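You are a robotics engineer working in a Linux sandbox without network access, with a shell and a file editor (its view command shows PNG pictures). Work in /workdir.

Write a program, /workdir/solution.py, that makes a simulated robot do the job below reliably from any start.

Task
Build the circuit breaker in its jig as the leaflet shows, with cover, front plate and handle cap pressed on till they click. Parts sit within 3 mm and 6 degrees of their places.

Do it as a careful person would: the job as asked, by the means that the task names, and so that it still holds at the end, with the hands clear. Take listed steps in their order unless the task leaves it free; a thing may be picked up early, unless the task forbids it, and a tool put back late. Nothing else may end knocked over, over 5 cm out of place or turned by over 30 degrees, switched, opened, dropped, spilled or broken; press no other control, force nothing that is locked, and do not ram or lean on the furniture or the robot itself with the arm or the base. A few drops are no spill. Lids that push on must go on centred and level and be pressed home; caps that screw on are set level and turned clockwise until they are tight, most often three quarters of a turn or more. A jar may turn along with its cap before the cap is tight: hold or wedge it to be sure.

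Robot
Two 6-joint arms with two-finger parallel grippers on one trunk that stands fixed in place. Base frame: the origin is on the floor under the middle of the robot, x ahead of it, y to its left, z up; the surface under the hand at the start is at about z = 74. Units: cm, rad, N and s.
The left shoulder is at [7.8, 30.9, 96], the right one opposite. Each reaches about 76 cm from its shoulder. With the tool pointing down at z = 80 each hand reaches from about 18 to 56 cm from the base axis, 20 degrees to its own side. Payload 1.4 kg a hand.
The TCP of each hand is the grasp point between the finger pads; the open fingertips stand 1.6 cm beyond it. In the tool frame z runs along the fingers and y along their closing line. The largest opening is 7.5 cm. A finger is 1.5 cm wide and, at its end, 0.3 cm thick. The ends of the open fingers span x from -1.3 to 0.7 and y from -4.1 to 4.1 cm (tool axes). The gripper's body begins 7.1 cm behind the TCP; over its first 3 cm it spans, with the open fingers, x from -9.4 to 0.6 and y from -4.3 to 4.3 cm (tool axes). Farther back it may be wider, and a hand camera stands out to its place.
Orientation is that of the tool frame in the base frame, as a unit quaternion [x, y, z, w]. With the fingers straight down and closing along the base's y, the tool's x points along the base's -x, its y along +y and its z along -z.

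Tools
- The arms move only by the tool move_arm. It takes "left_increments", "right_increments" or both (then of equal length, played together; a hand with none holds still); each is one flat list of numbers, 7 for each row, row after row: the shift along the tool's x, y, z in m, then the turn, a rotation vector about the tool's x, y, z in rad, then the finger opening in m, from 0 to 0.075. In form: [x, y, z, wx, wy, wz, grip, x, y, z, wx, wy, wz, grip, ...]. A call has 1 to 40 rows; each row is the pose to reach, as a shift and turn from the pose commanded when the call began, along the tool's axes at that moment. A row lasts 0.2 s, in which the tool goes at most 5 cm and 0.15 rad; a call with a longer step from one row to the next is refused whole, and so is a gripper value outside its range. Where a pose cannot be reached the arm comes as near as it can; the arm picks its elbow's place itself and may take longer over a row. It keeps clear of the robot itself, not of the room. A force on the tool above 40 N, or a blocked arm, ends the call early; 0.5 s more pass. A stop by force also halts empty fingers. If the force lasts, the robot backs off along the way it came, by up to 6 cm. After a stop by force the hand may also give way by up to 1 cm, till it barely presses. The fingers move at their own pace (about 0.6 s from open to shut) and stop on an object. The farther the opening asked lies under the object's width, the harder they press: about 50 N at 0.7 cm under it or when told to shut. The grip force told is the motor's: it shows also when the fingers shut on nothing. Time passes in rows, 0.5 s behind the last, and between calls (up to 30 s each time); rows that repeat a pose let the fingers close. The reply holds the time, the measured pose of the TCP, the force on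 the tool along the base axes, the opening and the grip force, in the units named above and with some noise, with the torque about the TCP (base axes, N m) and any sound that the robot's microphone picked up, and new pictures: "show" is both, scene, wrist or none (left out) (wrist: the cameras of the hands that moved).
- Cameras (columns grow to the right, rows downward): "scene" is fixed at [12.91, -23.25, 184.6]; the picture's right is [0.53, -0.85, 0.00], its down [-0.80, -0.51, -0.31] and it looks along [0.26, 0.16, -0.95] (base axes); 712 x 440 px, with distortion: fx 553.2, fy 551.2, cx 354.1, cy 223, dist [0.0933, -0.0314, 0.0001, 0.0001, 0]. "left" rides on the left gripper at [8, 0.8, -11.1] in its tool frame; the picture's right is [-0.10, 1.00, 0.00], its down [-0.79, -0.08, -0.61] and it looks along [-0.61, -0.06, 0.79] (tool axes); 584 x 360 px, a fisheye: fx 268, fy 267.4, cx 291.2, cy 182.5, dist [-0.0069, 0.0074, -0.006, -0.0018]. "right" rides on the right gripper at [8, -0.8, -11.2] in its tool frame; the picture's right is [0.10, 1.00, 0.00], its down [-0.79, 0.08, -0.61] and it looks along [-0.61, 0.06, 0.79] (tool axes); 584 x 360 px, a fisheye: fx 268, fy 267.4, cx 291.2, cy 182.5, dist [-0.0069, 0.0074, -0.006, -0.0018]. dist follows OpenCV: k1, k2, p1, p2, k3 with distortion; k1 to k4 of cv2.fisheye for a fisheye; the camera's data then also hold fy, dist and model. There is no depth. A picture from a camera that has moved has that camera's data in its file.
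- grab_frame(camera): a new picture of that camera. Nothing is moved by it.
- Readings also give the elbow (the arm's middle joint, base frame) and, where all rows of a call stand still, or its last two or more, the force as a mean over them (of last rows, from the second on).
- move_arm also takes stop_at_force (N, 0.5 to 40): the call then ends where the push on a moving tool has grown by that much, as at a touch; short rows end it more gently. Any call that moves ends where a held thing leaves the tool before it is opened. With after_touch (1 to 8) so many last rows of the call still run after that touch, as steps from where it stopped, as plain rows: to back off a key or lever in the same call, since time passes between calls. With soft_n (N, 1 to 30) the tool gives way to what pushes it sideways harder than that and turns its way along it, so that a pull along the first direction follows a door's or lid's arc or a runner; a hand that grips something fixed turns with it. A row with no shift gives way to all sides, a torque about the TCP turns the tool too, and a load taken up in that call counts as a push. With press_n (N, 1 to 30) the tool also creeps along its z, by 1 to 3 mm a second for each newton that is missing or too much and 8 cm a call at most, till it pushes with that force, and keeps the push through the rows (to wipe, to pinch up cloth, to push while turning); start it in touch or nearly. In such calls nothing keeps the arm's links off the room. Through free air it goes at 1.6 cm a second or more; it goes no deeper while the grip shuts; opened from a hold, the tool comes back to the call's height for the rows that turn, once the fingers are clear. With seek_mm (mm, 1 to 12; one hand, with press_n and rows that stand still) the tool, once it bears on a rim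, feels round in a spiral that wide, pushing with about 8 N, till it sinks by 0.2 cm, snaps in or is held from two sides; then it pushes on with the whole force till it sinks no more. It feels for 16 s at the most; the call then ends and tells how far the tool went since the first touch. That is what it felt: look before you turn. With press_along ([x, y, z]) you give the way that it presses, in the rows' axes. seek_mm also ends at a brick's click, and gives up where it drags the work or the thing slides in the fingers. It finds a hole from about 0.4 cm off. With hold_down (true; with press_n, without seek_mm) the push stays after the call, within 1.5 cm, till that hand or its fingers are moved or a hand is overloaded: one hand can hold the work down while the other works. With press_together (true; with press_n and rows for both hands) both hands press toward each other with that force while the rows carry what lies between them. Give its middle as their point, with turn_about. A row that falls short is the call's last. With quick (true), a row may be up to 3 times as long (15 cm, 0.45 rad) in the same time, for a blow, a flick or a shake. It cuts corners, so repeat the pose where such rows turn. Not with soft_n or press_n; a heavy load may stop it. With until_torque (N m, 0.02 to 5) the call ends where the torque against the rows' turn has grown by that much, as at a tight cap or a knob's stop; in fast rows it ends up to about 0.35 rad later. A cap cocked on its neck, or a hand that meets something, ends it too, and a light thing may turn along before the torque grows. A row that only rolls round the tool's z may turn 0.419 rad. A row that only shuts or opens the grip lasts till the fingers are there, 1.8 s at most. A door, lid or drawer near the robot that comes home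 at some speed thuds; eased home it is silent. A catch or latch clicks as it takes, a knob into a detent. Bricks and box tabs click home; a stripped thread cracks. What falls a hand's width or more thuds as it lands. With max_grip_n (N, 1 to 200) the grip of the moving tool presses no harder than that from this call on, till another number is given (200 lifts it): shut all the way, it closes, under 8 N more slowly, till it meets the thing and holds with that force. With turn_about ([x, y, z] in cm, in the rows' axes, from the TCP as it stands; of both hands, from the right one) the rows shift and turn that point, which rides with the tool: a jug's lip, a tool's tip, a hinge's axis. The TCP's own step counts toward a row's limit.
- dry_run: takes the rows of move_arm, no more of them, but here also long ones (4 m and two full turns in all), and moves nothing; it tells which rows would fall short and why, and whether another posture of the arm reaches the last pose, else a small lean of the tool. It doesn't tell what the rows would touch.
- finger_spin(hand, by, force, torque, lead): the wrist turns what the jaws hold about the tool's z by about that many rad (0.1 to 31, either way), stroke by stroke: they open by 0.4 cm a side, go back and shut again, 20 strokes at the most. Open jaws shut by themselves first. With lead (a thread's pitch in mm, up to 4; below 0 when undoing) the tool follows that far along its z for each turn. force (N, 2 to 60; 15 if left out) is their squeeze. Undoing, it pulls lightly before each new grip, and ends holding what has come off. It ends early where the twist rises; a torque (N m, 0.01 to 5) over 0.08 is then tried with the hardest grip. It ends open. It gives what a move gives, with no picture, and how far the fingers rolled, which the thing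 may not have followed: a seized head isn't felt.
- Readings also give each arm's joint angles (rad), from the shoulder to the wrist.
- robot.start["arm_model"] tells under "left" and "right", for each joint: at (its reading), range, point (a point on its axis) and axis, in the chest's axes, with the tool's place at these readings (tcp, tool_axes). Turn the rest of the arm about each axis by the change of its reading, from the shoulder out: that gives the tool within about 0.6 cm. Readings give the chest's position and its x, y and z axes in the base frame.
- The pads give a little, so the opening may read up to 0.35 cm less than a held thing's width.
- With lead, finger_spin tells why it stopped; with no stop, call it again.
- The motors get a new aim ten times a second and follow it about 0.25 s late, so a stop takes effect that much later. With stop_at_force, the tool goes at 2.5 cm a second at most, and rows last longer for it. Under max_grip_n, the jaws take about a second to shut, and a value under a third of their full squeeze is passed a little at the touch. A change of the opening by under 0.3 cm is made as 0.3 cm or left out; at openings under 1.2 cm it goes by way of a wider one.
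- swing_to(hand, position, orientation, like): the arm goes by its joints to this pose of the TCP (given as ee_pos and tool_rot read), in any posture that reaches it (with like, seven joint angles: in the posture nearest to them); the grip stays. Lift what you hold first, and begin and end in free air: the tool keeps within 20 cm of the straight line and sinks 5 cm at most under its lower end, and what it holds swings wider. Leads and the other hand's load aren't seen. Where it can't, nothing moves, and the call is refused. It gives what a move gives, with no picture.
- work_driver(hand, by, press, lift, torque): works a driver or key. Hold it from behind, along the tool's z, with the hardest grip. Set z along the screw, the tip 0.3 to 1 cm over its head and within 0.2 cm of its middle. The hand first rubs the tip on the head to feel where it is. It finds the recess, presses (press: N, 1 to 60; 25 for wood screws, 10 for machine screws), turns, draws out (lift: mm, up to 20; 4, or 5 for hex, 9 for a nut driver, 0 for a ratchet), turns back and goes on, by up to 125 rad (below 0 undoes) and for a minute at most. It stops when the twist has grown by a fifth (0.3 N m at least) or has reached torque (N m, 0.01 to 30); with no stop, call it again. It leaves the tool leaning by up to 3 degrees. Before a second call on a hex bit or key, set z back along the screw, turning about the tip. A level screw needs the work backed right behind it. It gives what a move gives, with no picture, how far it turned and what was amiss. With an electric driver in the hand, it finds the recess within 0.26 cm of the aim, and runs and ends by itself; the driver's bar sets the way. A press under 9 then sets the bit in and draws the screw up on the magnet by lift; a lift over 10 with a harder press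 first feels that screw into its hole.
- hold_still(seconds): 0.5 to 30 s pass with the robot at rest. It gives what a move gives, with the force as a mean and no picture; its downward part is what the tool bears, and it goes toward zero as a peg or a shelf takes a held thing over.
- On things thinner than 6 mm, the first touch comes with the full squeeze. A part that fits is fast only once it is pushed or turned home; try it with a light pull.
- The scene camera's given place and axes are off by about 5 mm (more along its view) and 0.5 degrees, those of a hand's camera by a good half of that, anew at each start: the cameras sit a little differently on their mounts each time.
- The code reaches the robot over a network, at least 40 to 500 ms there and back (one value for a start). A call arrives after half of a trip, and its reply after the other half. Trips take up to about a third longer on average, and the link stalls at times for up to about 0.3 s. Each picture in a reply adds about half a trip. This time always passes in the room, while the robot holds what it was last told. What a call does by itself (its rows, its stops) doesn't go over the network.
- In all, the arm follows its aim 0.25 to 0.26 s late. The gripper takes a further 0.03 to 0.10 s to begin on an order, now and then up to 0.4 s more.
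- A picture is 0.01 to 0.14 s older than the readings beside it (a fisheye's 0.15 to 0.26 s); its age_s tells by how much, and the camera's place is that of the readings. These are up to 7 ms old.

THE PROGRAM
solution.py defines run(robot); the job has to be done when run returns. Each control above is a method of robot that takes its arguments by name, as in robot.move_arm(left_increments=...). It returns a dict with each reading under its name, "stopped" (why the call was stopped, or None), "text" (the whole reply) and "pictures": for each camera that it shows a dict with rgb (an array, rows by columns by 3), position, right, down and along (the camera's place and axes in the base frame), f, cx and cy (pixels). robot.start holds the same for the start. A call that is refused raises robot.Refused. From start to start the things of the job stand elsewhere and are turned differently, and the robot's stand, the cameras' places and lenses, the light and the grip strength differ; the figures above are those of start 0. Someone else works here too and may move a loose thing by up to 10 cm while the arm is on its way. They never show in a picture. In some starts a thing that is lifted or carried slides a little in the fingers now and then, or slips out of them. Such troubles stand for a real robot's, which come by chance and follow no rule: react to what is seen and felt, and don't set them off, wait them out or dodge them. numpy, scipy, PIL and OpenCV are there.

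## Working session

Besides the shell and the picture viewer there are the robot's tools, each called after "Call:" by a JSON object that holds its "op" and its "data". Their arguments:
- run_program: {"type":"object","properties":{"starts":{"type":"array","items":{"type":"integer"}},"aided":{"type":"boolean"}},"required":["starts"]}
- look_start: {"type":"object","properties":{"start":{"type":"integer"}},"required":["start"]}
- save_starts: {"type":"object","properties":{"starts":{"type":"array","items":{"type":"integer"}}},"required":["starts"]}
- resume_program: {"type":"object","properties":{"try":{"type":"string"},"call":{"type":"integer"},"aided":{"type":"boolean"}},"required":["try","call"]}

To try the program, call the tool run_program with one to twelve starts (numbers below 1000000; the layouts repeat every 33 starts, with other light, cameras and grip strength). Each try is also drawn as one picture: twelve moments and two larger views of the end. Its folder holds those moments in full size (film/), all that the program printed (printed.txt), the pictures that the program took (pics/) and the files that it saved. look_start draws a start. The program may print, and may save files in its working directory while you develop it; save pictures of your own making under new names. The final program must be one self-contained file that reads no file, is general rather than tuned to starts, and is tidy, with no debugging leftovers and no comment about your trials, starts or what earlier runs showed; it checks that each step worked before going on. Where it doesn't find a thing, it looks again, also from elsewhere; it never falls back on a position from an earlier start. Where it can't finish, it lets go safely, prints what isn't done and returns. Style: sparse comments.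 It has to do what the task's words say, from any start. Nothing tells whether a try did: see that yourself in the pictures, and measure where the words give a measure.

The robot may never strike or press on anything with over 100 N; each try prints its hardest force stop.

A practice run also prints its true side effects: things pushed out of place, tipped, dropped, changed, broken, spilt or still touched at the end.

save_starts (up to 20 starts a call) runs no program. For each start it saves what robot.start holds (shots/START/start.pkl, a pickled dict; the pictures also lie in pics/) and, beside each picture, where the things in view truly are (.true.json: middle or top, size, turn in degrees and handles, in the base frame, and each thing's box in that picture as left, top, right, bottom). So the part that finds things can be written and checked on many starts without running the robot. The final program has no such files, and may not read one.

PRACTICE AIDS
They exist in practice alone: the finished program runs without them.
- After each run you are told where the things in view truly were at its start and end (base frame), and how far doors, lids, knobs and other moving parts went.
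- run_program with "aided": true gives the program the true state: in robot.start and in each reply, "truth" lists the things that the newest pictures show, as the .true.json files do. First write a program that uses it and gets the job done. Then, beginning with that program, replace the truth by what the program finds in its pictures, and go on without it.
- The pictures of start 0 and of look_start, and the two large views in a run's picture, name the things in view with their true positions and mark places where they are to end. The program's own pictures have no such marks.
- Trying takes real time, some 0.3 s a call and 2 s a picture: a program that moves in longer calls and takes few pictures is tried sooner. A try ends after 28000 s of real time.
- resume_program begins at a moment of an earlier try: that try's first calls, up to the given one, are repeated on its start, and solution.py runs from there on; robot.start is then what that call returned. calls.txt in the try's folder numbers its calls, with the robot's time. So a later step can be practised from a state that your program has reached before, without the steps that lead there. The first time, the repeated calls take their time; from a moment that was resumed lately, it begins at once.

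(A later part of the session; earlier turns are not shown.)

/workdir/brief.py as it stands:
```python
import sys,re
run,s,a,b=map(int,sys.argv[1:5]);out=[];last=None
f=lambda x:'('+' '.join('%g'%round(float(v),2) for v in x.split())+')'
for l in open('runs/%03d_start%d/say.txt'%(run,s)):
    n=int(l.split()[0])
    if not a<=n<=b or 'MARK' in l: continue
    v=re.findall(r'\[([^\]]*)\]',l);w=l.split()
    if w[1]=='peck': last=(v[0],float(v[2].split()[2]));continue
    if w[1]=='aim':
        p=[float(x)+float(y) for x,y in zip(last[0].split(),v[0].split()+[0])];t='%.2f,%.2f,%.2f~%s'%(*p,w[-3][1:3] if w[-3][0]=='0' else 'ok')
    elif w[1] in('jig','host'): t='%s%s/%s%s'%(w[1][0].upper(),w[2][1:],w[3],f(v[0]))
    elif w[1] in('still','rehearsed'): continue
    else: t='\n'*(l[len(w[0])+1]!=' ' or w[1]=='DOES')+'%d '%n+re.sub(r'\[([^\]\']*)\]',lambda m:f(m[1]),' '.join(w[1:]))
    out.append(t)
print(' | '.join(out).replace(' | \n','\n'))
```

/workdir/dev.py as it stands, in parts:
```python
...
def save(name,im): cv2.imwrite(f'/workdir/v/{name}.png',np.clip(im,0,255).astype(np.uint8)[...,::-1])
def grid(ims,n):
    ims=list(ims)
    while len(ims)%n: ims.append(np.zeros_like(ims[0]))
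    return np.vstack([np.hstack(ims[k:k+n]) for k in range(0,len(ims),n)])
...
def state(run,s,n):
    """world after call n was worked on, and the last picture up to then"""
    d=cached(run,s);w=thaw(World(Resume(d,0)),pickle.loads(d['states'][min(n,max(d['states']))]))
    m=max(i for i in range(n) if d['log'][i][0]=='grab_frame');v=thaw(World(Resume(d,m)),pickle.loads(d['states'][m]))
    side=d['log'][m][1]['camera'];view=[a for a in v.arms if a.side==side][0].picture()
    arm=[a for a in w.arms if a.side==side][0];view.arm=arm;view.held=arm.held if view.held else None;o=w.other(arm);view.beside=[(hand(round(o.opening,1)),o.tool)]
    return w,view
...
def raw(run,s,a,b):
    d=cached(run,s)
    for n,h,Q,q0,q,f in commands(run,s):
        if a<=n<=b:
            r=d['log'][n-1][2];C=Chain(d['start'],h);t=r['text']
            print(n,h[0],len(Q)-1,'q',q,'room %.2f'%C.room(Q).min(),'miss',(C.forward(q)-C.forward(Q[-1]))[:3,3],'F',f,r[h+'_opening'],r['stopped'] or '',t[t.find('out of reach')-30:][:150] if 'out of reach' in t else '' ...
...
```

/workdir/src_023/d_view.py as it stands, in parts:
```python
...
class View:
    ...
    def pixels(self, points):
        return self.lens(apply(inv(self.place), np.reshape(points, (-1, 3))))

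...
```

```bash
cd /workdir && awk '$1>=265 && $1<=284' runs/023_start29/say.txt | cut -c1-170; cat src/k_close.py
```

```text
265    jig 0.74 850 [ 0.01 -0.12  0.08] [-0.26  0.11  0.16]
265    sits 0.90 149
265    off [-0.04  0.19 -0.12] [ 1.01 -0.16  0.09] misfit 2.5
265    jig 0.74 850 [ 0.01 -0.1   0.08] [-0.25  0.11  0.17]
265 MARK 0
265 MARK 0
265 trip unit [-5.46 -3.4   1.31] trip [60.  1.] Ry35/35d0.5=4.7
267    rehearsed [-0.06  0.01  0.36]
268    sight 0.59+0.72 [ 0.07 -0.37 -0.07] -0.8
268    solved [-0.   -0.   -0.01] [0.02 0.   0.  ]
269    at [-0.12  0.05 -0.03] [0.07 0.06 0.08] [-0.2  0.4  1.3]
270    grip 1.94 of 2.00
271    held 0.65 [-0.43 -0.    0.46] [ 0.01  0.26 -0.02] bias -0.22
273    rehearsed [-0.4  -0.25 -0.45]
274    rehearsed [-0.09 -0.07 -0.28]
275    jig 0.66 823 [ 0.12 -0.24  0.05] [-0.22 -0.04 -0.01]
275    still 0.40 of 0.40
278    jig 0.76 603 [-0.05 -0.2  -0.14] [ 0.01 -0.04 -0.01]
278    side 0.57 [-0.56 -0.    0.07] [-0.    0.01  0.  ]
279    peck [0.01 0.02 1.49] [-0.    0.43  0.16] 1.41 [-0.2  0.6  0.8] False
280    peck [ 0.02 -0.02  0.48] [0.01 0.43 0.16] 0.36 [-0.4  0.3  1.9] False
280    aim [-0. -0.] through 0.99 drop 0.66
280    end [ 0.14 -0.25  0.52]
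282    WEDGED 2.18 2.6399999999999997
284    jig 0.37 692 [-0.02 -0.1   0.2 ] [-0.18 -0.19  0.04]
284    sits 0.64 178
284    off [-0.23 -0.37  2.08] [-0.9   6.75 -0.67] misfit 546.5


# ---------------------------------------------------------------- close looks

def line_of_sight(view, fit):
    sight = apply(fit.place, fit.focus) - view.place[:3, 3]
    return sight / norm(sight)


def levelled(view, fit, thing, doubt=0.04):
    """How far to move a fit along its line of sight towards the thing's height: a part's size tells its distance poorly."""
    focus, sight = apply(fit.place, fit.focus), line_of_sight(view, fit)
    back = norm(focus - view.place[:3, 3]) * SWELL.get(thing.kind, 0)
    rise = apply(thing.place, fit.focus)[2] - focus[2] - back * sight[2]
    return sight * (back + rise * sight[2] / (sight[2] ** 2 + doubt + (tilt(view.tool @ DOWN) / 70) ** 2))


def sight(world, view, thing, place, reach):
    """The thing near that place, as a close picture shows it: (score, fit)."""
    shape, hidden = thing.kind.shape, world.scene(view, [thing])
    middle = pose(apply(place, shape.centre))
    poses = [middle @ turn(EZ, a) @ inv(middle) @ place for a in (0, -10, 10, -20, 20)[:1 if thing.kind is RACK else 5]]
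    likeness, guess = search(view, shape, poses, reach, hidden)[0]
    fit = Fit(view, [(shape, place)] + hidden, 0, (2, 2, 0.25, 0.004, 0.004, 0.3), (6, 4, 3, 2, 2, 2), guess=guess)
    say('   sight %.2f+%.2f' % (likeness, fit.score), (fit.place - place)[:3, 3], '%.1f' % heading(fit.place @ inv(place)))
    return likeness + fit.score, fit


def confirm(world, view, thing):
    """Corrects the place of a part, and the calibration for this posture, from a close picture. A barrier goes by its slot."""
    thing = thing.host or thing
    fallen = tilt(thing.place) > 45 and thing.kind is not CAP
    if thing.kind is not JIG:
        score, fit = sight(world, view, thing, thing.place, 0.5 if thing.kind is RACK else 1.5)
        if score < (0.7 if fallen or thing.kind in (BARRIER, TOGGLE, RACK) else 1.0):
            raise Trouble('the %s is not where it was' % thing.kind.name, thing.middle)
        place = shifted(fit.place, levelled(view, fit, thing))
        world.move(thing, shifted(place, EZ * (thing.place - place)[2, 3]))
        if fit.score < 0.6 or fallen:
            return
        world.sightings.append(Sighting(view, thing, fit))
    fit = Fit(view, world.case(view), 0, (0.6, 0.6, 0.4, 0.008, 0.008, 0.02), (8, 6, 4, 3, 2, 2))
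    if fit.score > 0.65 and fit.seen > 150:
        world.sightings.append(Sighting(view, world.jig, fit))
    before, place = view.tool, thing.place
    world.solve()
    view.arm.locate(view)
    say('   solved', (view.tool - before)[:3, 3], (thing.place - place)[:3, 3])


def intruder(world, view, point, radius, own=None):
    """Whether something that is not known stands near a point."""
    spots = [spot for spot in blobs(world, [view], 3.5) if norm((spot - point)[:2]) < radius]
    return any(not own or cv2.pointPolygonTest(footprint(own), tuple(spot[:2]), True) < -1 for spot in spots)


def lettering(view, kind, place):
    """How well the top of a part matches its label, read upright."""
    text, width = kind.label
    ink = cv2.putText(np.zeros((120, 300), np.uint8), text, (20, 90), cv2.FONT_HERSHEY_SIMPLEX, 3, 255, 13)
    x, y, w, h = cv2.boundingRect(ink)
    ink = cv2.resize(ink[y:y + h, x:x + w], (int(width / 0.04), 15), interpolation=cv2.INTER_AREA)
    ink = cv2.GaussianBlur(np.pad(ink, 3).astype(np.float32), (0, 0), 1.2)
    x, y = np.meshgrid(np.arange(0.6, -0.61, -0.04), np.arange(1, -1.01, -0.04), indexing='ij')
    top = np.stack([x, y, 0 * x + kind.shape.hi[2]], -1)
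    seen = view.sample(view.pixels(apply(place, top)).reshape(*x.shape, 2))[..., 0]
    return np.abs(cv2.matchTemplate(seen, ink, cv2.TM_CCOEFF_NORMED)).max()


def white_line(world, view, thing, place):
    """Above 0 if the picture shows the line on the top of the cap so placed, below 0 if it shows none."""
    x, y = np.meshgrid(np.linspace(-0.5, 0.5, 21), np.linspace(-0.6, 0.6, 7), indexing='ij')
    points, eye = apply(place, np.c_[x.ravel(), y.ravel(), np.full(x.size, CAP.shape.hi[2])]), view.place[:3, 3]
    far = np.linalg.norm(points - eye, axis=1)
    rays = (points - eye) / far[:, None]
    if rays.mean(0) @ place[:3, 2] > -0.25 or (cast(world.scene(view, [thing]), eye, rays)[0] < far).mean() > 0.1:
        return 0
    red, green, _ = view.sample(view.pixels(points).reshape(*x.shape, 2)).mean(1).T
    pale = green / (red + 1)
    ridge = pale - np.maximum(np.minimum.accumulate(pale), np.minimum.accumulate(pale[::-1])[::-1])
    return np.clip((ridge.max() - 0.08) * 20, -1.5, 2.5)


def examine(world, thing):
    """Settles which way round a part stands that looks much the same when turned."""
    kind, evidence = thing.kind, np.zeros(len(thing.kind.twins))
    for arm, bearing in itertools.product(world.nearest_arms(thing.middle), (0, 90, -90, 45, -45, 130, -130)):
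        views = world.look(arm, thing.middle, 16, 0, 25 if kind is CAP else 10, bearing)
        for view in clearest(world, views, thing.middle, kind.shape.radius, [thing]):
            if kind is TOGGLE:
                scores = np.array([sight(world, view, thing, way, 1.5)[0] for way in thing.place @ kind.twins])
                if scores.max() < 0.65:
                    raise Trouble('the %s is not where it was' % kind.name, thing.middle)
                evidence += 8 * scores
                continue
            confirm(world, view, thing)
            evidence += [10 * lettering(view, kind, way) if kind.label else white_line(world, view, thing, way)
                         for way in thing.place @ kind.twins]
        say('   examine', kind.name, evidence)
        if np.diff(np.sort(evidence))[-1] > 1:
            break
    world.move(thing, thing.place @ kind.twins[evidence.argmax()])
    thing.sure = True


def look_again(world, spot):
    """Forgets the loose parts round a spot that are no longer there, and finds them anew."""
    spot, views = np.r_[spot[:2], TABLE], []
    for arm, (far, lean, bearing) in itertools.product(world.nearest_arms(spot), ((30, 0, 0), (26, 10, 60), (26, 10, -60))):
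        if len(views) < 3:
            views += world.look(arm, spot, far, 0, lean, bearing)
    for thing in [t for t in world.things if t.kind in ORDER and t.host is not world.jig]:
        seeing = clearest(world, views, thing.middle, thing.kind.shape.radius, [thing])[:3]
        if seeing and norm(thing.middle - spot) < 18:
            score, fits = judge(world, thing, seeing, 1.0)
            say('   still there?', thing.kind.name, thing.middle, '%.2f' % score, np.array([fit.score for fit in fits]))
            if max(fit.score for fit in fits) < 0.4 if thing.host else score < 1.0 or norm((thing.middle - spot)[:2]) < 1:
                world.things.remove(thing)
    for fallen in (False, True):
        detect(world, views, fallen)
    say('   looked again; missing', [k.name for k in missing(world)])


def look_everywhere(world):
    """Looks over the whole table for what is missing, from other places each time."""
    views = [view for arm in world.arms for spot in SURVEY[arm.side]
             for view in world.look(arm, np.r_[spot + DICE.uniform(-5, 5, 2), TABLE], 28, DICE.uniform(-40, 40))]
    for fallen in (False, True):
        detect(world, views, fallen)
    say('   looked everywhere; missing', [k.name for k in missing(world)])


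def texture(view):
    detail = np.log(view.rgb + 15)
    detail -= cv2.GaussianBlur(detail, (0, 0), 2.5)
    return detail / np.sqrt(cv2.GaussianBlur((detail ** 2).sum(2), (0, 0), 4) + 0.002)[..., None]


class Held(Thing):
    """A part in the fingers; its place is given in the tool's frame.

    vague, deep: how much less sure that is than after a plain grip, all round and along the camera's line of sight.
    """

    def __init__(self, world, arm, thing, guess):
        super().__init__(thing.kind, guess)
        self.width, self.troubles, ahead = arm.opening, 0, apply(guess, thing.kind.shape.centre) - arm.eye[:3, 3]
        self.vague, self.deep = 1, 2.5 if thing.kind is BARRIER else 1 + (tilt(arm.tool @ DOWN) / 40) ** 2
        self.bias, self.sight = ahead * SWELL[thing.kind], ahead / norm(ahead)
        if thing.kind is not BARRIER:
            view = arm.picture()
            fit = self.fit(world, view, (0.4, 0.05, 0.3, 0.003, 0.006, 0.006), view.tool)
            self.bias = levelled(view, fit, thing, 0.35) @ view.tool[:3, :3]
            change = untwist(inv(guess) @ shifted(inv(view.tool) @ fit.place, self.bias))
            self.local = guess @ twist(change * np.clip(fit.score / 0.3 - 1, 0, 1))
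            self.remember(view, fit)
            off = untwist(self.local @ inv(guess))
            say('   held %.2f' % fit.score, off[:3], np.degrees(off[3:]), 'bias %.2f' % self.bias[2])

    def shown(self, view):
        return self.kind.shape, view.tool @ shifted(self.local, -self.bias)

    def fit(self, world, view, spread, frame, guess=None):
        return Fit(view, [self.shown(view)] + world.scene(view, [self]), 0, spread, (8, 6, 4, 3, 2, 2), frame, guess)

    def remember(self, view, fit):
        window = np.stack(np.meshgrid(np.arange(120, 460), np.arange(60, 330)), -1)
        which = cast([self.shown(view), (hand(round(view.opening, 1)), view.tool)], view.place[:3, 3], view.rays(window))[3]
        part, fingers = (cv2.dilate(np.float32(which == k).reshape(window.shape[:2]), np.ones((n, n))) for k, n in ((0, 3), (1, 5)))
        self.mask = part * (1 - fingers)
        self.look = texture(view)[60:330, 120:460] * self.mask[..., None]
        self.score, self.sight = fit.score, line_of_sight(view, fit) @ view.tool[:3, :3]

    def still(self, view):
        """Whether the part shows on the very pixels that it did."""
        now = texture(view)[35:355, 114:466]
        scale = (self.look ** 2).sum() * cv2.matchTemplate((now ** 2).sum(2), self.mask, cv2.TM_CCORR)
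        match = cv2.matchTemplate(now, self.look, cv2.TM_CCORR) / np.sqrt(np.maximum(scale, 1e-6))
        say('   still %.2f of %.2f' % (match[24:27, 5:8].max(), match.max()))
        return match[24:27, 5:8].max() >= max(match.max(), 0.35)

    def slid(self, world, view):
        """Whether the part has slid in the fingers; if so, its place follows."""
        if self.kind is BARRIER or self.still(view):
            return False
        shape, across = self.kind.shape, np.cross(view.tool[:3, 1], EZ)
        upright = pose(view.tool[:3, 3], np.c_[across / norm(across), view.tool[:3, 1], np.cross(across / norm(across), view.tool[:3, 1])])
        fit = self.fit(world, view, (0.1, 0.03, 0.4, 0.003, 0.02, 0.006), upright)
        if fit.score < 0.75 * self.score:
            poses = [view.tool @ turn(EY, a) @ self.local for a in (0, -10, 10, -20, 20, -35, 35)]
            others = [self.fit(world, view, (1, 0.03, 1, 0.003, 0.5, 0.006), upright, guess)
                      for _, guess in search(view, shape, poses, 1.5, world.scene(view, [self]))[:3]]
            fit = max([fit] + [other for other in others if other.score > fit.score + 0.15], key=lambda f: f.score)
        seen = shifted(inv(view.tool) @ fit.place, self.bias)
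        moved = np.sqrt((np.cross(apply(seen, shape.marks) - apply(self.local, shape.marks), self.sight) ** 2).sum(1).mean())
        off = untwist(seen @ inv(self.local))
        say('   hand %.2f' % fit.score, off[:3], np.degrees(off[3:]), 'moved %.2f' % moved)
        if fit.score < 0.4 or moved < 0.1:
            return False
        self.local, self.vague = seen, 1.6
        self.remember(view, fit)
        return True


def side_viewpoint(world, arm, tool, goal):
    """From where the other hand sees a place in the jig from the side, well clear of this one."""
    other, point = world.other(arm), apply(world.jig.place @ goal, EZ * 5)
    (x, y, _), way = point - other.chain.base, -EY * np.sign(other.chain.base[1])
    across, taken = 90 * way[1] - np.degrees(np.arctan2(y, x)), cKDTree(apply(tool, HAND_POINTS))
    for far, lean, share in itertools.product((26, 31, 36, 41), (35, 25), (0.7, 0.4, 1, 0.2)):
        t = world.viewpoint(other, point, far, 0, lean, across * share)
        if t is not None and extent(t[None], other.grip, way) + extent(tool[None], arm.grip, -way) < 0:
            if taken.query(apply(t, np.vstack([HAND_POINTS, finger_points(other.grip)])))[0].min() > 8:
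                return t


def side_view(world, arm, goal):
    """The other hand's picture of a place in the jig, if it gets one."""
    other, viewpoint = world.other(arm), side_viewpoint(world, arm, arm.tool, goal)
    if viewpoint is None:
        world.park(other)
        return None
    if norm((other.tool - viewpoint)[:3, 3]) > 2:
        world.drive(other, viewpoint)
    view = other.picture()
    view.beside = [(hand(round(arm.opening, 1)), arm.tool)]
    return view


def find_square(view, place, hidden, reach, angles, cell=0.05):
    """A barrier shows as a plain square, whatever lies behind it. Gives (score, its shift and turn in its own plane)."""
    shape, eye, slack, found = BARRIER.shape, view.place[:3, 3], int(reach / cell), []
    middle = place @ pose(shape.centre)
    face = 0.14 * np.sign(apply(inv(middle), eye)[1])
    wide, high = np.rint(np.ptp(shape.points, axis=0)[::2] / cell).astype(int) + 1
    x, z = np.meshgrid(*[(np.arange(n + 2 * slack) - (n - 1) / 2 - slack) * cell for n in (wide, high)])
    sides, ends, inner = np.zeros((3, high, wide), np.float32)
    sides[:, [0, -1]], ends[[0, -1]], inner[5:-5, 5:-5] = 1, 1, -0.06
    for angle in np.radians(angles):
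        points = apply(middle @ twist(np.r_[0, face, 0, 0, angle, 0]), np.stack([x, 0 * x, z], -1))
        rays = (points - eye)[::4, ::4]
        far = np.linalg.norm(rays, axis=2)
        clear = cast(hidden, eye, (rays / far[..., None]).reshape(-1, 3))[0].reshape(far.shape) > far - 0.1
        clear = cv2.resize(cv2.erode(clear.astype(np.float32), np.ones((5, 5))), x.shape[::-1])
        if not (clear[np.hypot(x, z) < 2] > 0.5).any():
            continue
        seen = np.log(view.sample(view.pixels(points).reshape(*x.shape, 2)) + 15)
        dz, dx = (np.linalg.norm(d, axis=2) / cell for d in np.gradient(seen, axis=(0, 1)))
        unlike = np.linalg.norm(seen - np.median(seen[(np.hypot(x, z) < 2) & (clear > 0.5)], axis=0), axis=2)
        total = sum(cv2.matchTemplate(np.float32(np.tanh(m) * clear), t, cv2.TM_CCORR)
                    for m, t in ((dx / 0.8, sides), (dz / 0.8, ends), (np.maximum(unlike / 0.2 - 1, 0), inner)))
        row, col = np.unravel_index(total.argmax(), total.shape)
        length = ((sides + ends) * clear[row:row + high, col:col + wide]).sum()
        shift = rot(EY * angle) @ (np.array([col - slack, 0, row - slack]) * cell)
        found.append((total.max(), total.max() / max(length, 100), np.r_[shift, 0, angle, 0]))
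    return max(found, key=lambda f: f[0], default=(0, 0, np.zeros(6)))[1:]


def measure_held(world, arm, view, goal, seat, least):
    """Corrects the place of a part in the fingers by how the side view shows it over its seat. Gives whether it has."""
    held, middle = arm.held, pose(arm.held.kind.shape.centre)
    place, hidden = find_seat(world, view, held.kind, goal) @ inv(seat) @ arm.tool @ held.place, world.scene(view)
    if held.kind is BARRIER:
        score, change = find_square(view, place, hidden, 0.8, np.arange(-6, 6.1, 0.5))
        if score < 0.5 or np.abs(change[[0, 2, 4]] / (0.8, 0.8, 0.1)).max() > 0.9:
            change = find_square(view, place, hidden, 2.2, np.arange(-36, 37, 2), 0.1)[1]
            score, more = find_square(view, place @ middle @ twist(change) @ inv(middle), hidden, 0.3, np.arange(-2, 2.1, 0.5))
            change = untwist(twist(change) @ twist(more))
    else:
        fit = Fit(view, [(held.kind.shape, place)] + hidden, 0, (0.4, 0.1, 0.2, 0.003, 0.02, 0.006), (8, 6, 4, 3, 2, 2))
        score, change = fit.score - 0.1, untwist(inv(place @ middle) @ fit.place @ middle) * (1, 0, 0.5, 0, 1, 0)
    say('   side %.2f' % score, change[:3], np.degrees(change[3:]))
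    if score < 0.45 or norm(change * (1, 1, 0.5, 0, 2.8, 0)) < least:
        return False
    held.local, held.deep = held.local @ middle @ twist(change) @ inv(middle), 0.6
    held.bias = held.bias + held.local[:3, :3] @ change[:3]
    return True


def barrier_sits(world, view, thing):
    seat = find_seat(world, view, BARRIER, thing.local)
    score, off = find_square(view, seat, world.scene(view, [thing]), 1.2, np.arange(-12, 12.1))
    say('   side sits %.2f' % score, off[:3], np.degrees(off[3:]))
    return score > 0.3 and norm(off[:3]) < 0.35 and abs(off[4]) < 0.1


def find_seat(world, view, kind, goal):
    """Where the picture puts a place in the jig."""
    jig, reaches, shapes = world.jig, (6, 4, 3, 2, 2, 2), world.case(view)
    frame = pose((jig.place @ goal)[:3, 3])
    fit = Fit(view, shapes, 0, (0.3, 0.3, 0.2, 0.004, 0.004, 0.008), reaches, frame)
    for step in (0.5, 1, 1.5):
        if fit.score < 0.66 - step / 8 and fit.seen > 80:
            fit = max([fit] + [Fit(view, shapes, 0, (0.6, 0.6, 0.3, 0.006, 0.006, 0.012), reaches, frame, shifted(jig.place, step * d))
                               for d in (EX, -EX, EY, -EY)], key=lambda f: f.score * (f.seen > 80))
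    if fit.score > 0.65 and fit.seen > 80:
        world.sightings.append(Sighting(view, jig, fit))
    place = fit.place if fit.score > 0.4 and fit.seen > 40 else jig.place
    off = untwist(inv(goal) @ inv(jig.place) @ fit.place @ goal)
    say('   jig %.2f %d' % (fit.score, fit.seen), off[:3], np.degrees(off[3:]))
    for host in world.all(kind.host):
        shapes = [(host.kind.shape, place @ host.local)] + world.scene(view, [host])
        fit = Fit(view, shapes, 0, (0.06, 0.06, 0.002, 0.0002, 0.0002, 0.01), reaches[2:])
        off = untwist(inv(place @ host.kind.seats[0]) @ fit.place)
        say('   host %.2f %d' % (fit.score, fit.seen), off[:3], np.degrees(off[3:]))
        place = (fit.place if fit.score > 0.4 else place @ host.local) @ inv(host.kind.seats[0])
    return place @ goal


def whereabouts(world, views, thing):
    """Whether these pictures together show a part in its seat, and where in the jig, if at all. No more are taken than needed."""
    shape, middle, place, weight, pull = thing.kind.shape, pose(thing.kind.shape.centre), None, 0, 0
    play = np.diag([0.1, 0.1, 0.06, *[0.035 if thing.kind is BARRIER else 0.012] * 2, 0.03]) ** 2
    for view in views:
        seat, hidden = find_seat(world, view, thing.kind, thing.seat), world.scene(view, [thing])
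        fit = Fit(view, [(shape, seat)] + hidden, 0, (0.3, 0.3, 0.3, 0.05, 0.05, 0.05), (8, 6, 4, 3, 2, 2))
        if fit.score < 0.45 and fit.seen > 20:
            poses = [seat @ middle @ turn(axis, a) @ inv(middle) for axis in (EX, EY, EZ) for a in (-16, -6, 6, 16)]
            fit = max([fit] + [Fit(view, [(shape, seat)] + hidden, 0, (1, 1, 1, 0.2, 0.2, 0.2), (6, 4, 3, 2, 2, 2), guess=guess)
                               for _, guess in search(view, shape, poses, 2.5)[:3]], key=lambda f: f.score * (f.seen > 20))
        say('   sits %.2f %d' % (fit.score, fit.seen))
        if fit.score > 0.45:
            sighting, to_middle = Sighting(view, thing, fit), adjoint(inv(middle))
            sure = np.linalg.inv(to_middle @ np.linalg.inv(sighting.white.T @ sighting.white) @ to_middle.T + play / 2)
            weight, pull = weight + sure, pull + sure @ to_middle @ (untwist(inv(seat) @ view.place @ inv(sighting.back)) + sighting.pull)
            off = np.linalg.solve(weight, pull)
            misfit = off @ np.linalg.solve(np.linalg.inv(weight) + play / 2, off)
            say('   off', off[:3], np.degrees(off[3:]), 'misfit %.1f' % misfit)
            if misfit < 12:
                return True, thing.seat @ twist(np.clip(off, -0.12, 0.12) * (1, 1, 0, 0, 0, 1))
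            place = thing.seat @ middle @ twist(off) @ inv(middle)
    return place is not None and norm(off[:3]) < 0.2 and norm(off[3:]) < 0.07, place


def views_round(world, arms, thing):
    for arm, bearing in itertools.product(arms, (0, 70, -70)):
        views = world.look(arm, thing.middle, 20, 0, 20, bearing)
        yield from clearest(world, views, thing.middle + EZ * thing.kind.shape.centre[2], 1, [thing])


def sits(world, arm, thing):
    """The whereabouts of a part that this hand has let go, as seen from over it or else from farther off."""
    side = thing.kind is BARRIER and side_view(world, arm, thing.local)
    if side and barrier_sits(world, side, thing):
        return True, thing.local
    return whereabouts(world, itertools.chain([] if side else [arm.picture()], views_round(world, [arm], thing)), thing)


def recheck(world, thing):
    """Finds out whether a part is home or lies near its seat; if it is not to be seen there, it is forgotten."""
    home, place = whereabouts(world, views_round(world, world.nearest_arms(thing.middle), thing), thing)
    if place is None:
        world.things.remove(thing)
        raise Trouble('the %s is not in its place' % thing.kind.name, thing.middle)
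    thing.home, thing.local = home and not thing.kind.clicks, place


def check_neighbours(world, arm):
    """Casts doubt on the parts that were fitted before and no longer show where they should."""
    view = arm.latest
    jig = find_seat(world, view, JIG, np.eye(4))
    for thing in [t for t in world.things[:-1] if t.host is world.jig]:
        fit = Fit(view, [(thing.kind.shape, jig @ thing.local)] + world.scene(view, [thing]), 0,
                  (0.1, 0.1, 0.03, 0.003, 0.003, 0.02), (4, 3, 2, 2))
        if fit.seen > 60 and fit.score < 0.3:
            say('   GONE?', thing.kind.name, thing.local[:3, 3], '%.2f %d' % (fit.score, fit.seen))
            thing.home = None
```

```bash
cd /workdir && grep -n "^def " dev.py && grep -h WEDGED runs/0{20,21,23}_*/say.txt | awk '{print $1,$3,substr($4,1,4)}' | tr '\n' ';' && grep -c WEDGED runs/023_*/say.txt | tr '\n' ' ' && sed -n 1,148p src/c_parts.py | grep -n -i -A7 "^TRIP"
```

```text
5:def load(run): return pickle.load(open(glob.glob(f'/workdir/runs/{run:03d}_*/log.pkl')[0],'rb'))
6:def pic(l): return list(l['pictures'].values())[0]
7:def start(i): return pickle.load(open(f'/workdir/shots/{i}/start.pkl','rb'))
8:def save(name,im): cv2.imwrite(f'/workdir/v/{name}.png',np.clip(im,0,255).astype(np.uint8)[...,::-1])
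9:def grid(ims,n):
13:def overlay(view,things,ks=None,c=None,w=160,size=460,gamma=.75,text='',reach=2):
28:def plot(series,w=320,h=240,title='',line=True):
41:def runlog(run,s=None):
60:def truth(s):
66:def surveyed(f,fn=None):
75:def at(run,s,n):
80:def cached(run,s): return runlog(run,s)
81:def state(run,s,n):
88:def drawn(w,view,things,c=None,width=200,size=460,text=''):
91:def commands(run,s):
104:def pecks(run,s):
114:def world_at(run,s,n):
118:def sidepic(run,s,n,width=150,size=460):
123:def raw(run,s,a,b):
129:def pmap(f,xs):
72 2.22 3.19;261 3.66 4.02;273 3.6 4.04;282 2.18 2.63;337 4.1 4.79;246 3.61 4.03;runs/023_start27/say.txt:0 runs/023_start29/say.txt:1 runs/023_start30/say.txt:0 runs/023_start35/say.txt:0 runs/023_start39/say.txt:0 runs/023_start41/say.txt:0 runs/023_start43/say.txt:0 runs/023_start44/say.txt:1 runs/023_start49/say.txt:0 runs/023_start55/say.txt:0 runs/023_start58/say.txt:1 runs/023_start65/say.txt:0 90:TRIP = Kind('trip unit', lug(-0.97, -2.45) + mirrored([box('brown', -0.53, 2.45, 1.3, 1.51, 0, 4.25)]) + [
91-    box('steel', -0.36, 2.45, -1.3, 1.3, 4.1, 4.25), peg('blue', (1.36, 0, 4.25), 0.53, 0.06, sides=10),
92-    box('brown', 2.25, 2.45, -1.3, 1.3, 0, 1.15), box('brown', -0.53, 2.25, -1.3, 1.3, 0, 0.3),
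93-    box('copper', -2.45, -0.53, -1, 1, 0, 0.35),
94-    box('hole', -0.2, 2.2, -1.3, 1.3, 0.35, 4.1), box('stack', 2.2, 2.3, -0.8, 0.8, 1.15, 4.1)],
95-    'brown', 3, [(-5.46, y, 1.31) for y in (0, POLE, -POLE)],
96-    [('yz', 0, -0.53, 2.45, -1.51, 1.51, 0, 4.25), ('x', 0.5, -0.53, 2.45, -1.51, 1.51, 0, 4.25),
97-     ('y', 0.3, -2.45, -0.97, -1, 1, 0, 3.2)], [(2.31, 0.12, 0.11), (0.55, 0.12, 0.12)], drop=1.3)
```

```bash
cd /workdir && ./py <<'E'
import dev;dev.LOUD=False
from dev import *
raw(23,29,279,284)
ims=[]
for n in (271,275,278,284):
    w,v=state(23,29,n)
    things=[]
    im=v.rgb
    if n==278:
        c=v.pixels(np.array([[39.5,-8.4,79]]))[0].astype(int)
        im=im[max(c[1]-70,0):c[1]+70,max(c[0]-70,0):c[0]+70]
    else: im=im[60:330,150:420]
    ims.append(cv2.resize(255*(im/255)**.7,(480,480),interpolation=cv2.INTER_CUBIC))
save('a',grid(ims,4))
E
```

```text
279 r 15 q [ 0.73 -1.21  1.99  0.25  0.38  0.58] room 0.82 miss [-0.22  0.04  0.2 ] F [-0.2  0.6  0.8] 1.94   
280 r 4 q [ 0.73 -1.18  2.    0.21  0.38  0.57] room 0.81 miss [-0.19  0.    0.24] F [-0.4  0.3  1.9] 1.94   
281 r 1 q [ 0.73 -1.19  2.    0.22  0.38  0.57] room 0.81 miss [-0.39 -0.22 -0.29] F [-0.9 -1.6 -1.8] 1.94   
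282 r 2 q [ 0.73 -1.19  2.    0.22  0.39  0.57] room 0.82 miss [-0.38 -0.25 -0.26] F [-1.1 -0.5 -0.7] 2.18   
283 r 7 q [ 0.73 -1.25  1.96  0.35  0.37  0.57] room 0.82 miss [-0.95 -0.46 -1.77] F [ 1.   0.8 -6.8] 2.18   
```

View /workdir/v/a.png

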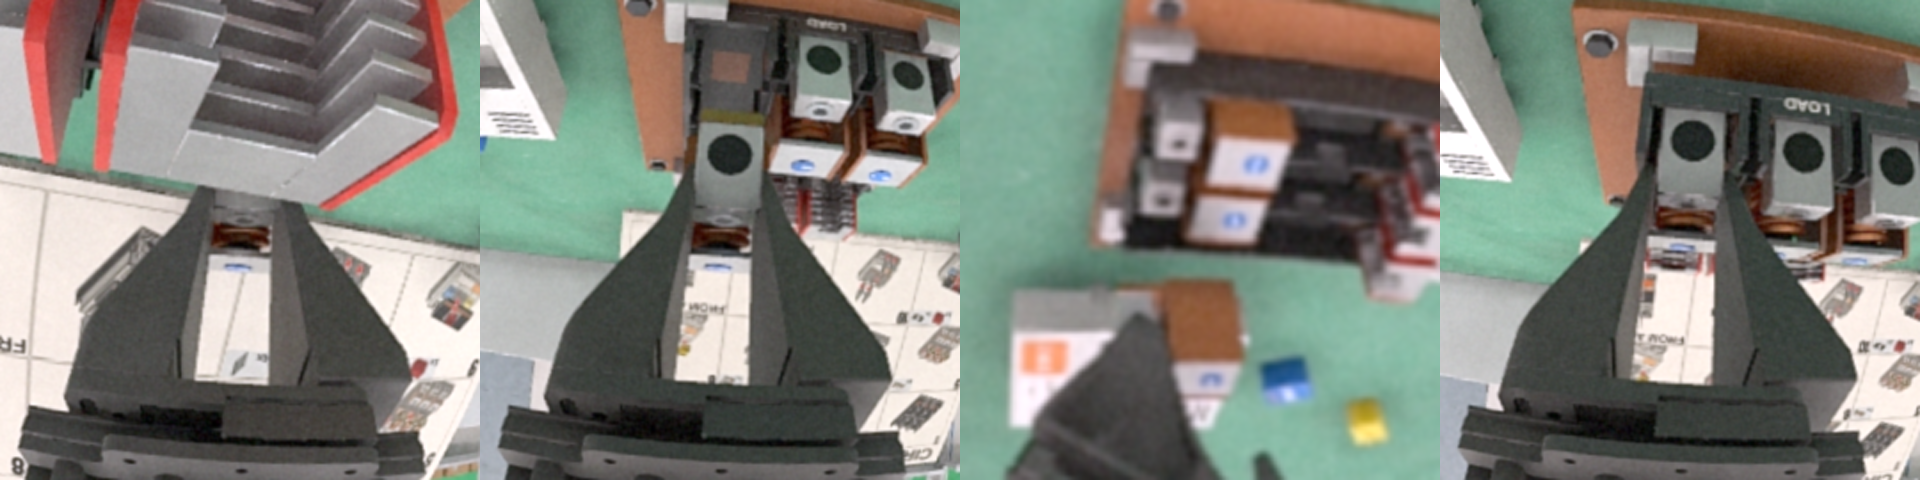

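```bash
cd /workdir && python3 brief.py 23 58 372 482 | cut -c1-1900
```

```text
372 down (0.02 -0.06 -0.06) (0.3 -0.1 6.7)
375 handle cap (32 8.5 74.16) hand (32 8) Ly40/36>(32 8)=3.3 | 378 sight 1.05+1.00 (-0.24 -0.08 0.28) -0.6 | 378 solved (0 0 -0.03) (0.03 0.04 0) | 379 at (-0 0.05 -0.12) (-0.05 0.22 -0.18) (0.7 0 2.2) | 380 grip 2.11 of 2.18 | 381 held 0.95 (0.09 0.01 -0.47) (-0 -0.15 0.02) bias 0.35 | 384 hand 0.88 (0.02 -0.01 0.01) (-0 1.77 -0.01) moved 0.05 | 385 down (-0 -0.09 0.38) (-1 2.1 5)
388 handle cap (-0.02 0 7.9) hand (32 8) Rx0/0=0.7 | 392 sight 0.87+0.61 (0.32 0.29 0.02) -0.3 | 392 solved (0 -0.01 0) (0.02 -0.01 0) | 393 at (0.06 -0.02 -0.02) (-0.25 -0.04 -0.17) (-1.3 0.5 1.8) | 394 grip 1.35 of 1.30 | 395 held 0.71 (-0.01 0.04 -0.09) (-0 -0.03 -0) bias 0.46 | J.81/1144(-0.09 0.09 0.01) | H.28/10(0.04 -0.01 0) | -0.01,-0.09,0.88~.0 | J.79/1182(-0.08 0.04 -0.04) | H.00/4(0.03 -0.01 0) | -0.12,0.02,0.89~.0 | 0.11,0.14,0.89~.0 | -0.09,-0.14,0.88~.0 | J.80/1139(-0.1 0.08 -0.05) | H.00/4(0.03 -0.01 0) | -0.03,-0.04,0.92~.0 | 0.04,0.06,0.94~.0 | 0.04,0.08,0.93~.0 | J.80/1209(-0.12 0.06 -0.03) | H.00/2(0.03 -0.01 0) | 0.07,-0.10,0.92~.0 | -0.07,0.00,0.91~.0 | 0.05,0.22,0.90~.0 | J.80/1207(-0.09 0.08 -0.05) | H.00/0(0.03 -0.01 0) | 0.19,0.05,0.92~.0 | -0.17,0.10,0.93~.0 | 0.03,0.16,0.93~.0 | J.81/1212(-0.11 0.06 -0.03) | H.00/0(0.03 -0.01 0) | 0.09,-0.04,0.90~.0 | -0.05,0.02,0.91~.0 | 0.00,0.16,0.92~.0 | J.81/1200(-0.13 0.09 -0.04) | H.00/1(0.03 -0.01 0) | 0.32,0.10,0.91~.0 | 0.02,-0.05,0.91~.0 | -0.35,-0.17,0.92~.0 | J.82/1113(-0.1 0.07 -0.04) | H.22/3(0.02 -0.01 -0) | 0.08,-0.19,0.93~.0 | -0.17,-0.05,0.93~.0 | -0.33,0.10,0.93~.0 | J.81/1199(-0.11 0.06 -0.02) | H.00/0(0.03 -0.01 0) | -0.09,0.13,0.91~.0 | 0.10,-0.13,0.89~.0
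430 TROUBLE the handle cap does not go in | 434 down (0.01 0.11 0.52) (-2.9 -2 7.4)
437 handle cap (-0.02 0 7.9) hand (40 -20) Ry0/0=0.8 | 440 sight 0.77+0.93 (-0.2 -0.02 0.19) -0.6 | 440 solved (-0.01 0.01 0) (0.01 0.02 0) | 441 at (-0.01 -0.07 -0.16) (-0.05 -0.22 -0.12) (0.1 0.1 0.7) | 442 grip 2.13 of 2.18 | 443 held 0.76 (-0.02 0.03 -0.04) (-0.02 -0 0.03) bias 0.31 | J.80/820(-0.02 0.03 -0.03) | H.58/48(0.04 -0.01 0) | -0.03,-0.14,0.87~.0 | J.78/804(-0.05 0.02 -0.06) | H.63/27(0.03 -0.03 -0) | 0.02,0.02,0.88~.0 | -0.06,-0.05,0.88~.0 | 0.03,-0.11,0.88~.0 | J.79/805(-0.06 -0.01 -0.06) | H.65/25(0.03 0.03 0) | 0.07,0.10,0.89~.0 | -0.06,0.12,0.90~.0 | 0.04,-0.13,0.89~.0 | J.78/812(-0.01 -0.04 -0.08) | H.75/25(0.04 0.01 0) | 0.24,0.02,0.90~.0 | -0.02,0.02,0.89~.0 | 0.04,-0.19,0.92~.0 | J.80/824(-0.06 0.02 -0.08) | H.76/25(0.04 -0.04 -0) | 0.21,0.01,0.93~.0 | 0.06,-0.08,0.91~.0 | -0.16,0.02,0.90~.0 | J.80/753(0.01 -0.03 -0.06) | H.61/30(0.03 -0.03 -0) | 0.09,-0.02,0.92~.0 | 0.03,0.07,0.89~.0 | -0.22,-0.12,0.88~.0 | J.81/746(-0.04 -0 -0.09) | H.76/31(0.04 0 0) | -0.02,0.04,0.90~.0 | 0.05,0.27,0.90~.0 | -0.10,0.05,0.91~.0 | J.81/750(-0.01 -0.04 -0.08) | H.66/26(0.03 -0.03 -0) | 0.16,0.03,0.93~.0 | -0.41,-0.14,0.90~.0 | 0.02,0.12,0.92~.0 | J.79/816(-0.03 -0.01 -0.05) | H.59/25(0.03 0.02 0) | -0.24,-0.00,0.91~.0 | -0.15,-0.14,0.91~.0
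478 TROUBLE the handle cap does not go in | 482 down (0.07 0.09 0.63) (-2.8 -2.7 8.9)
```

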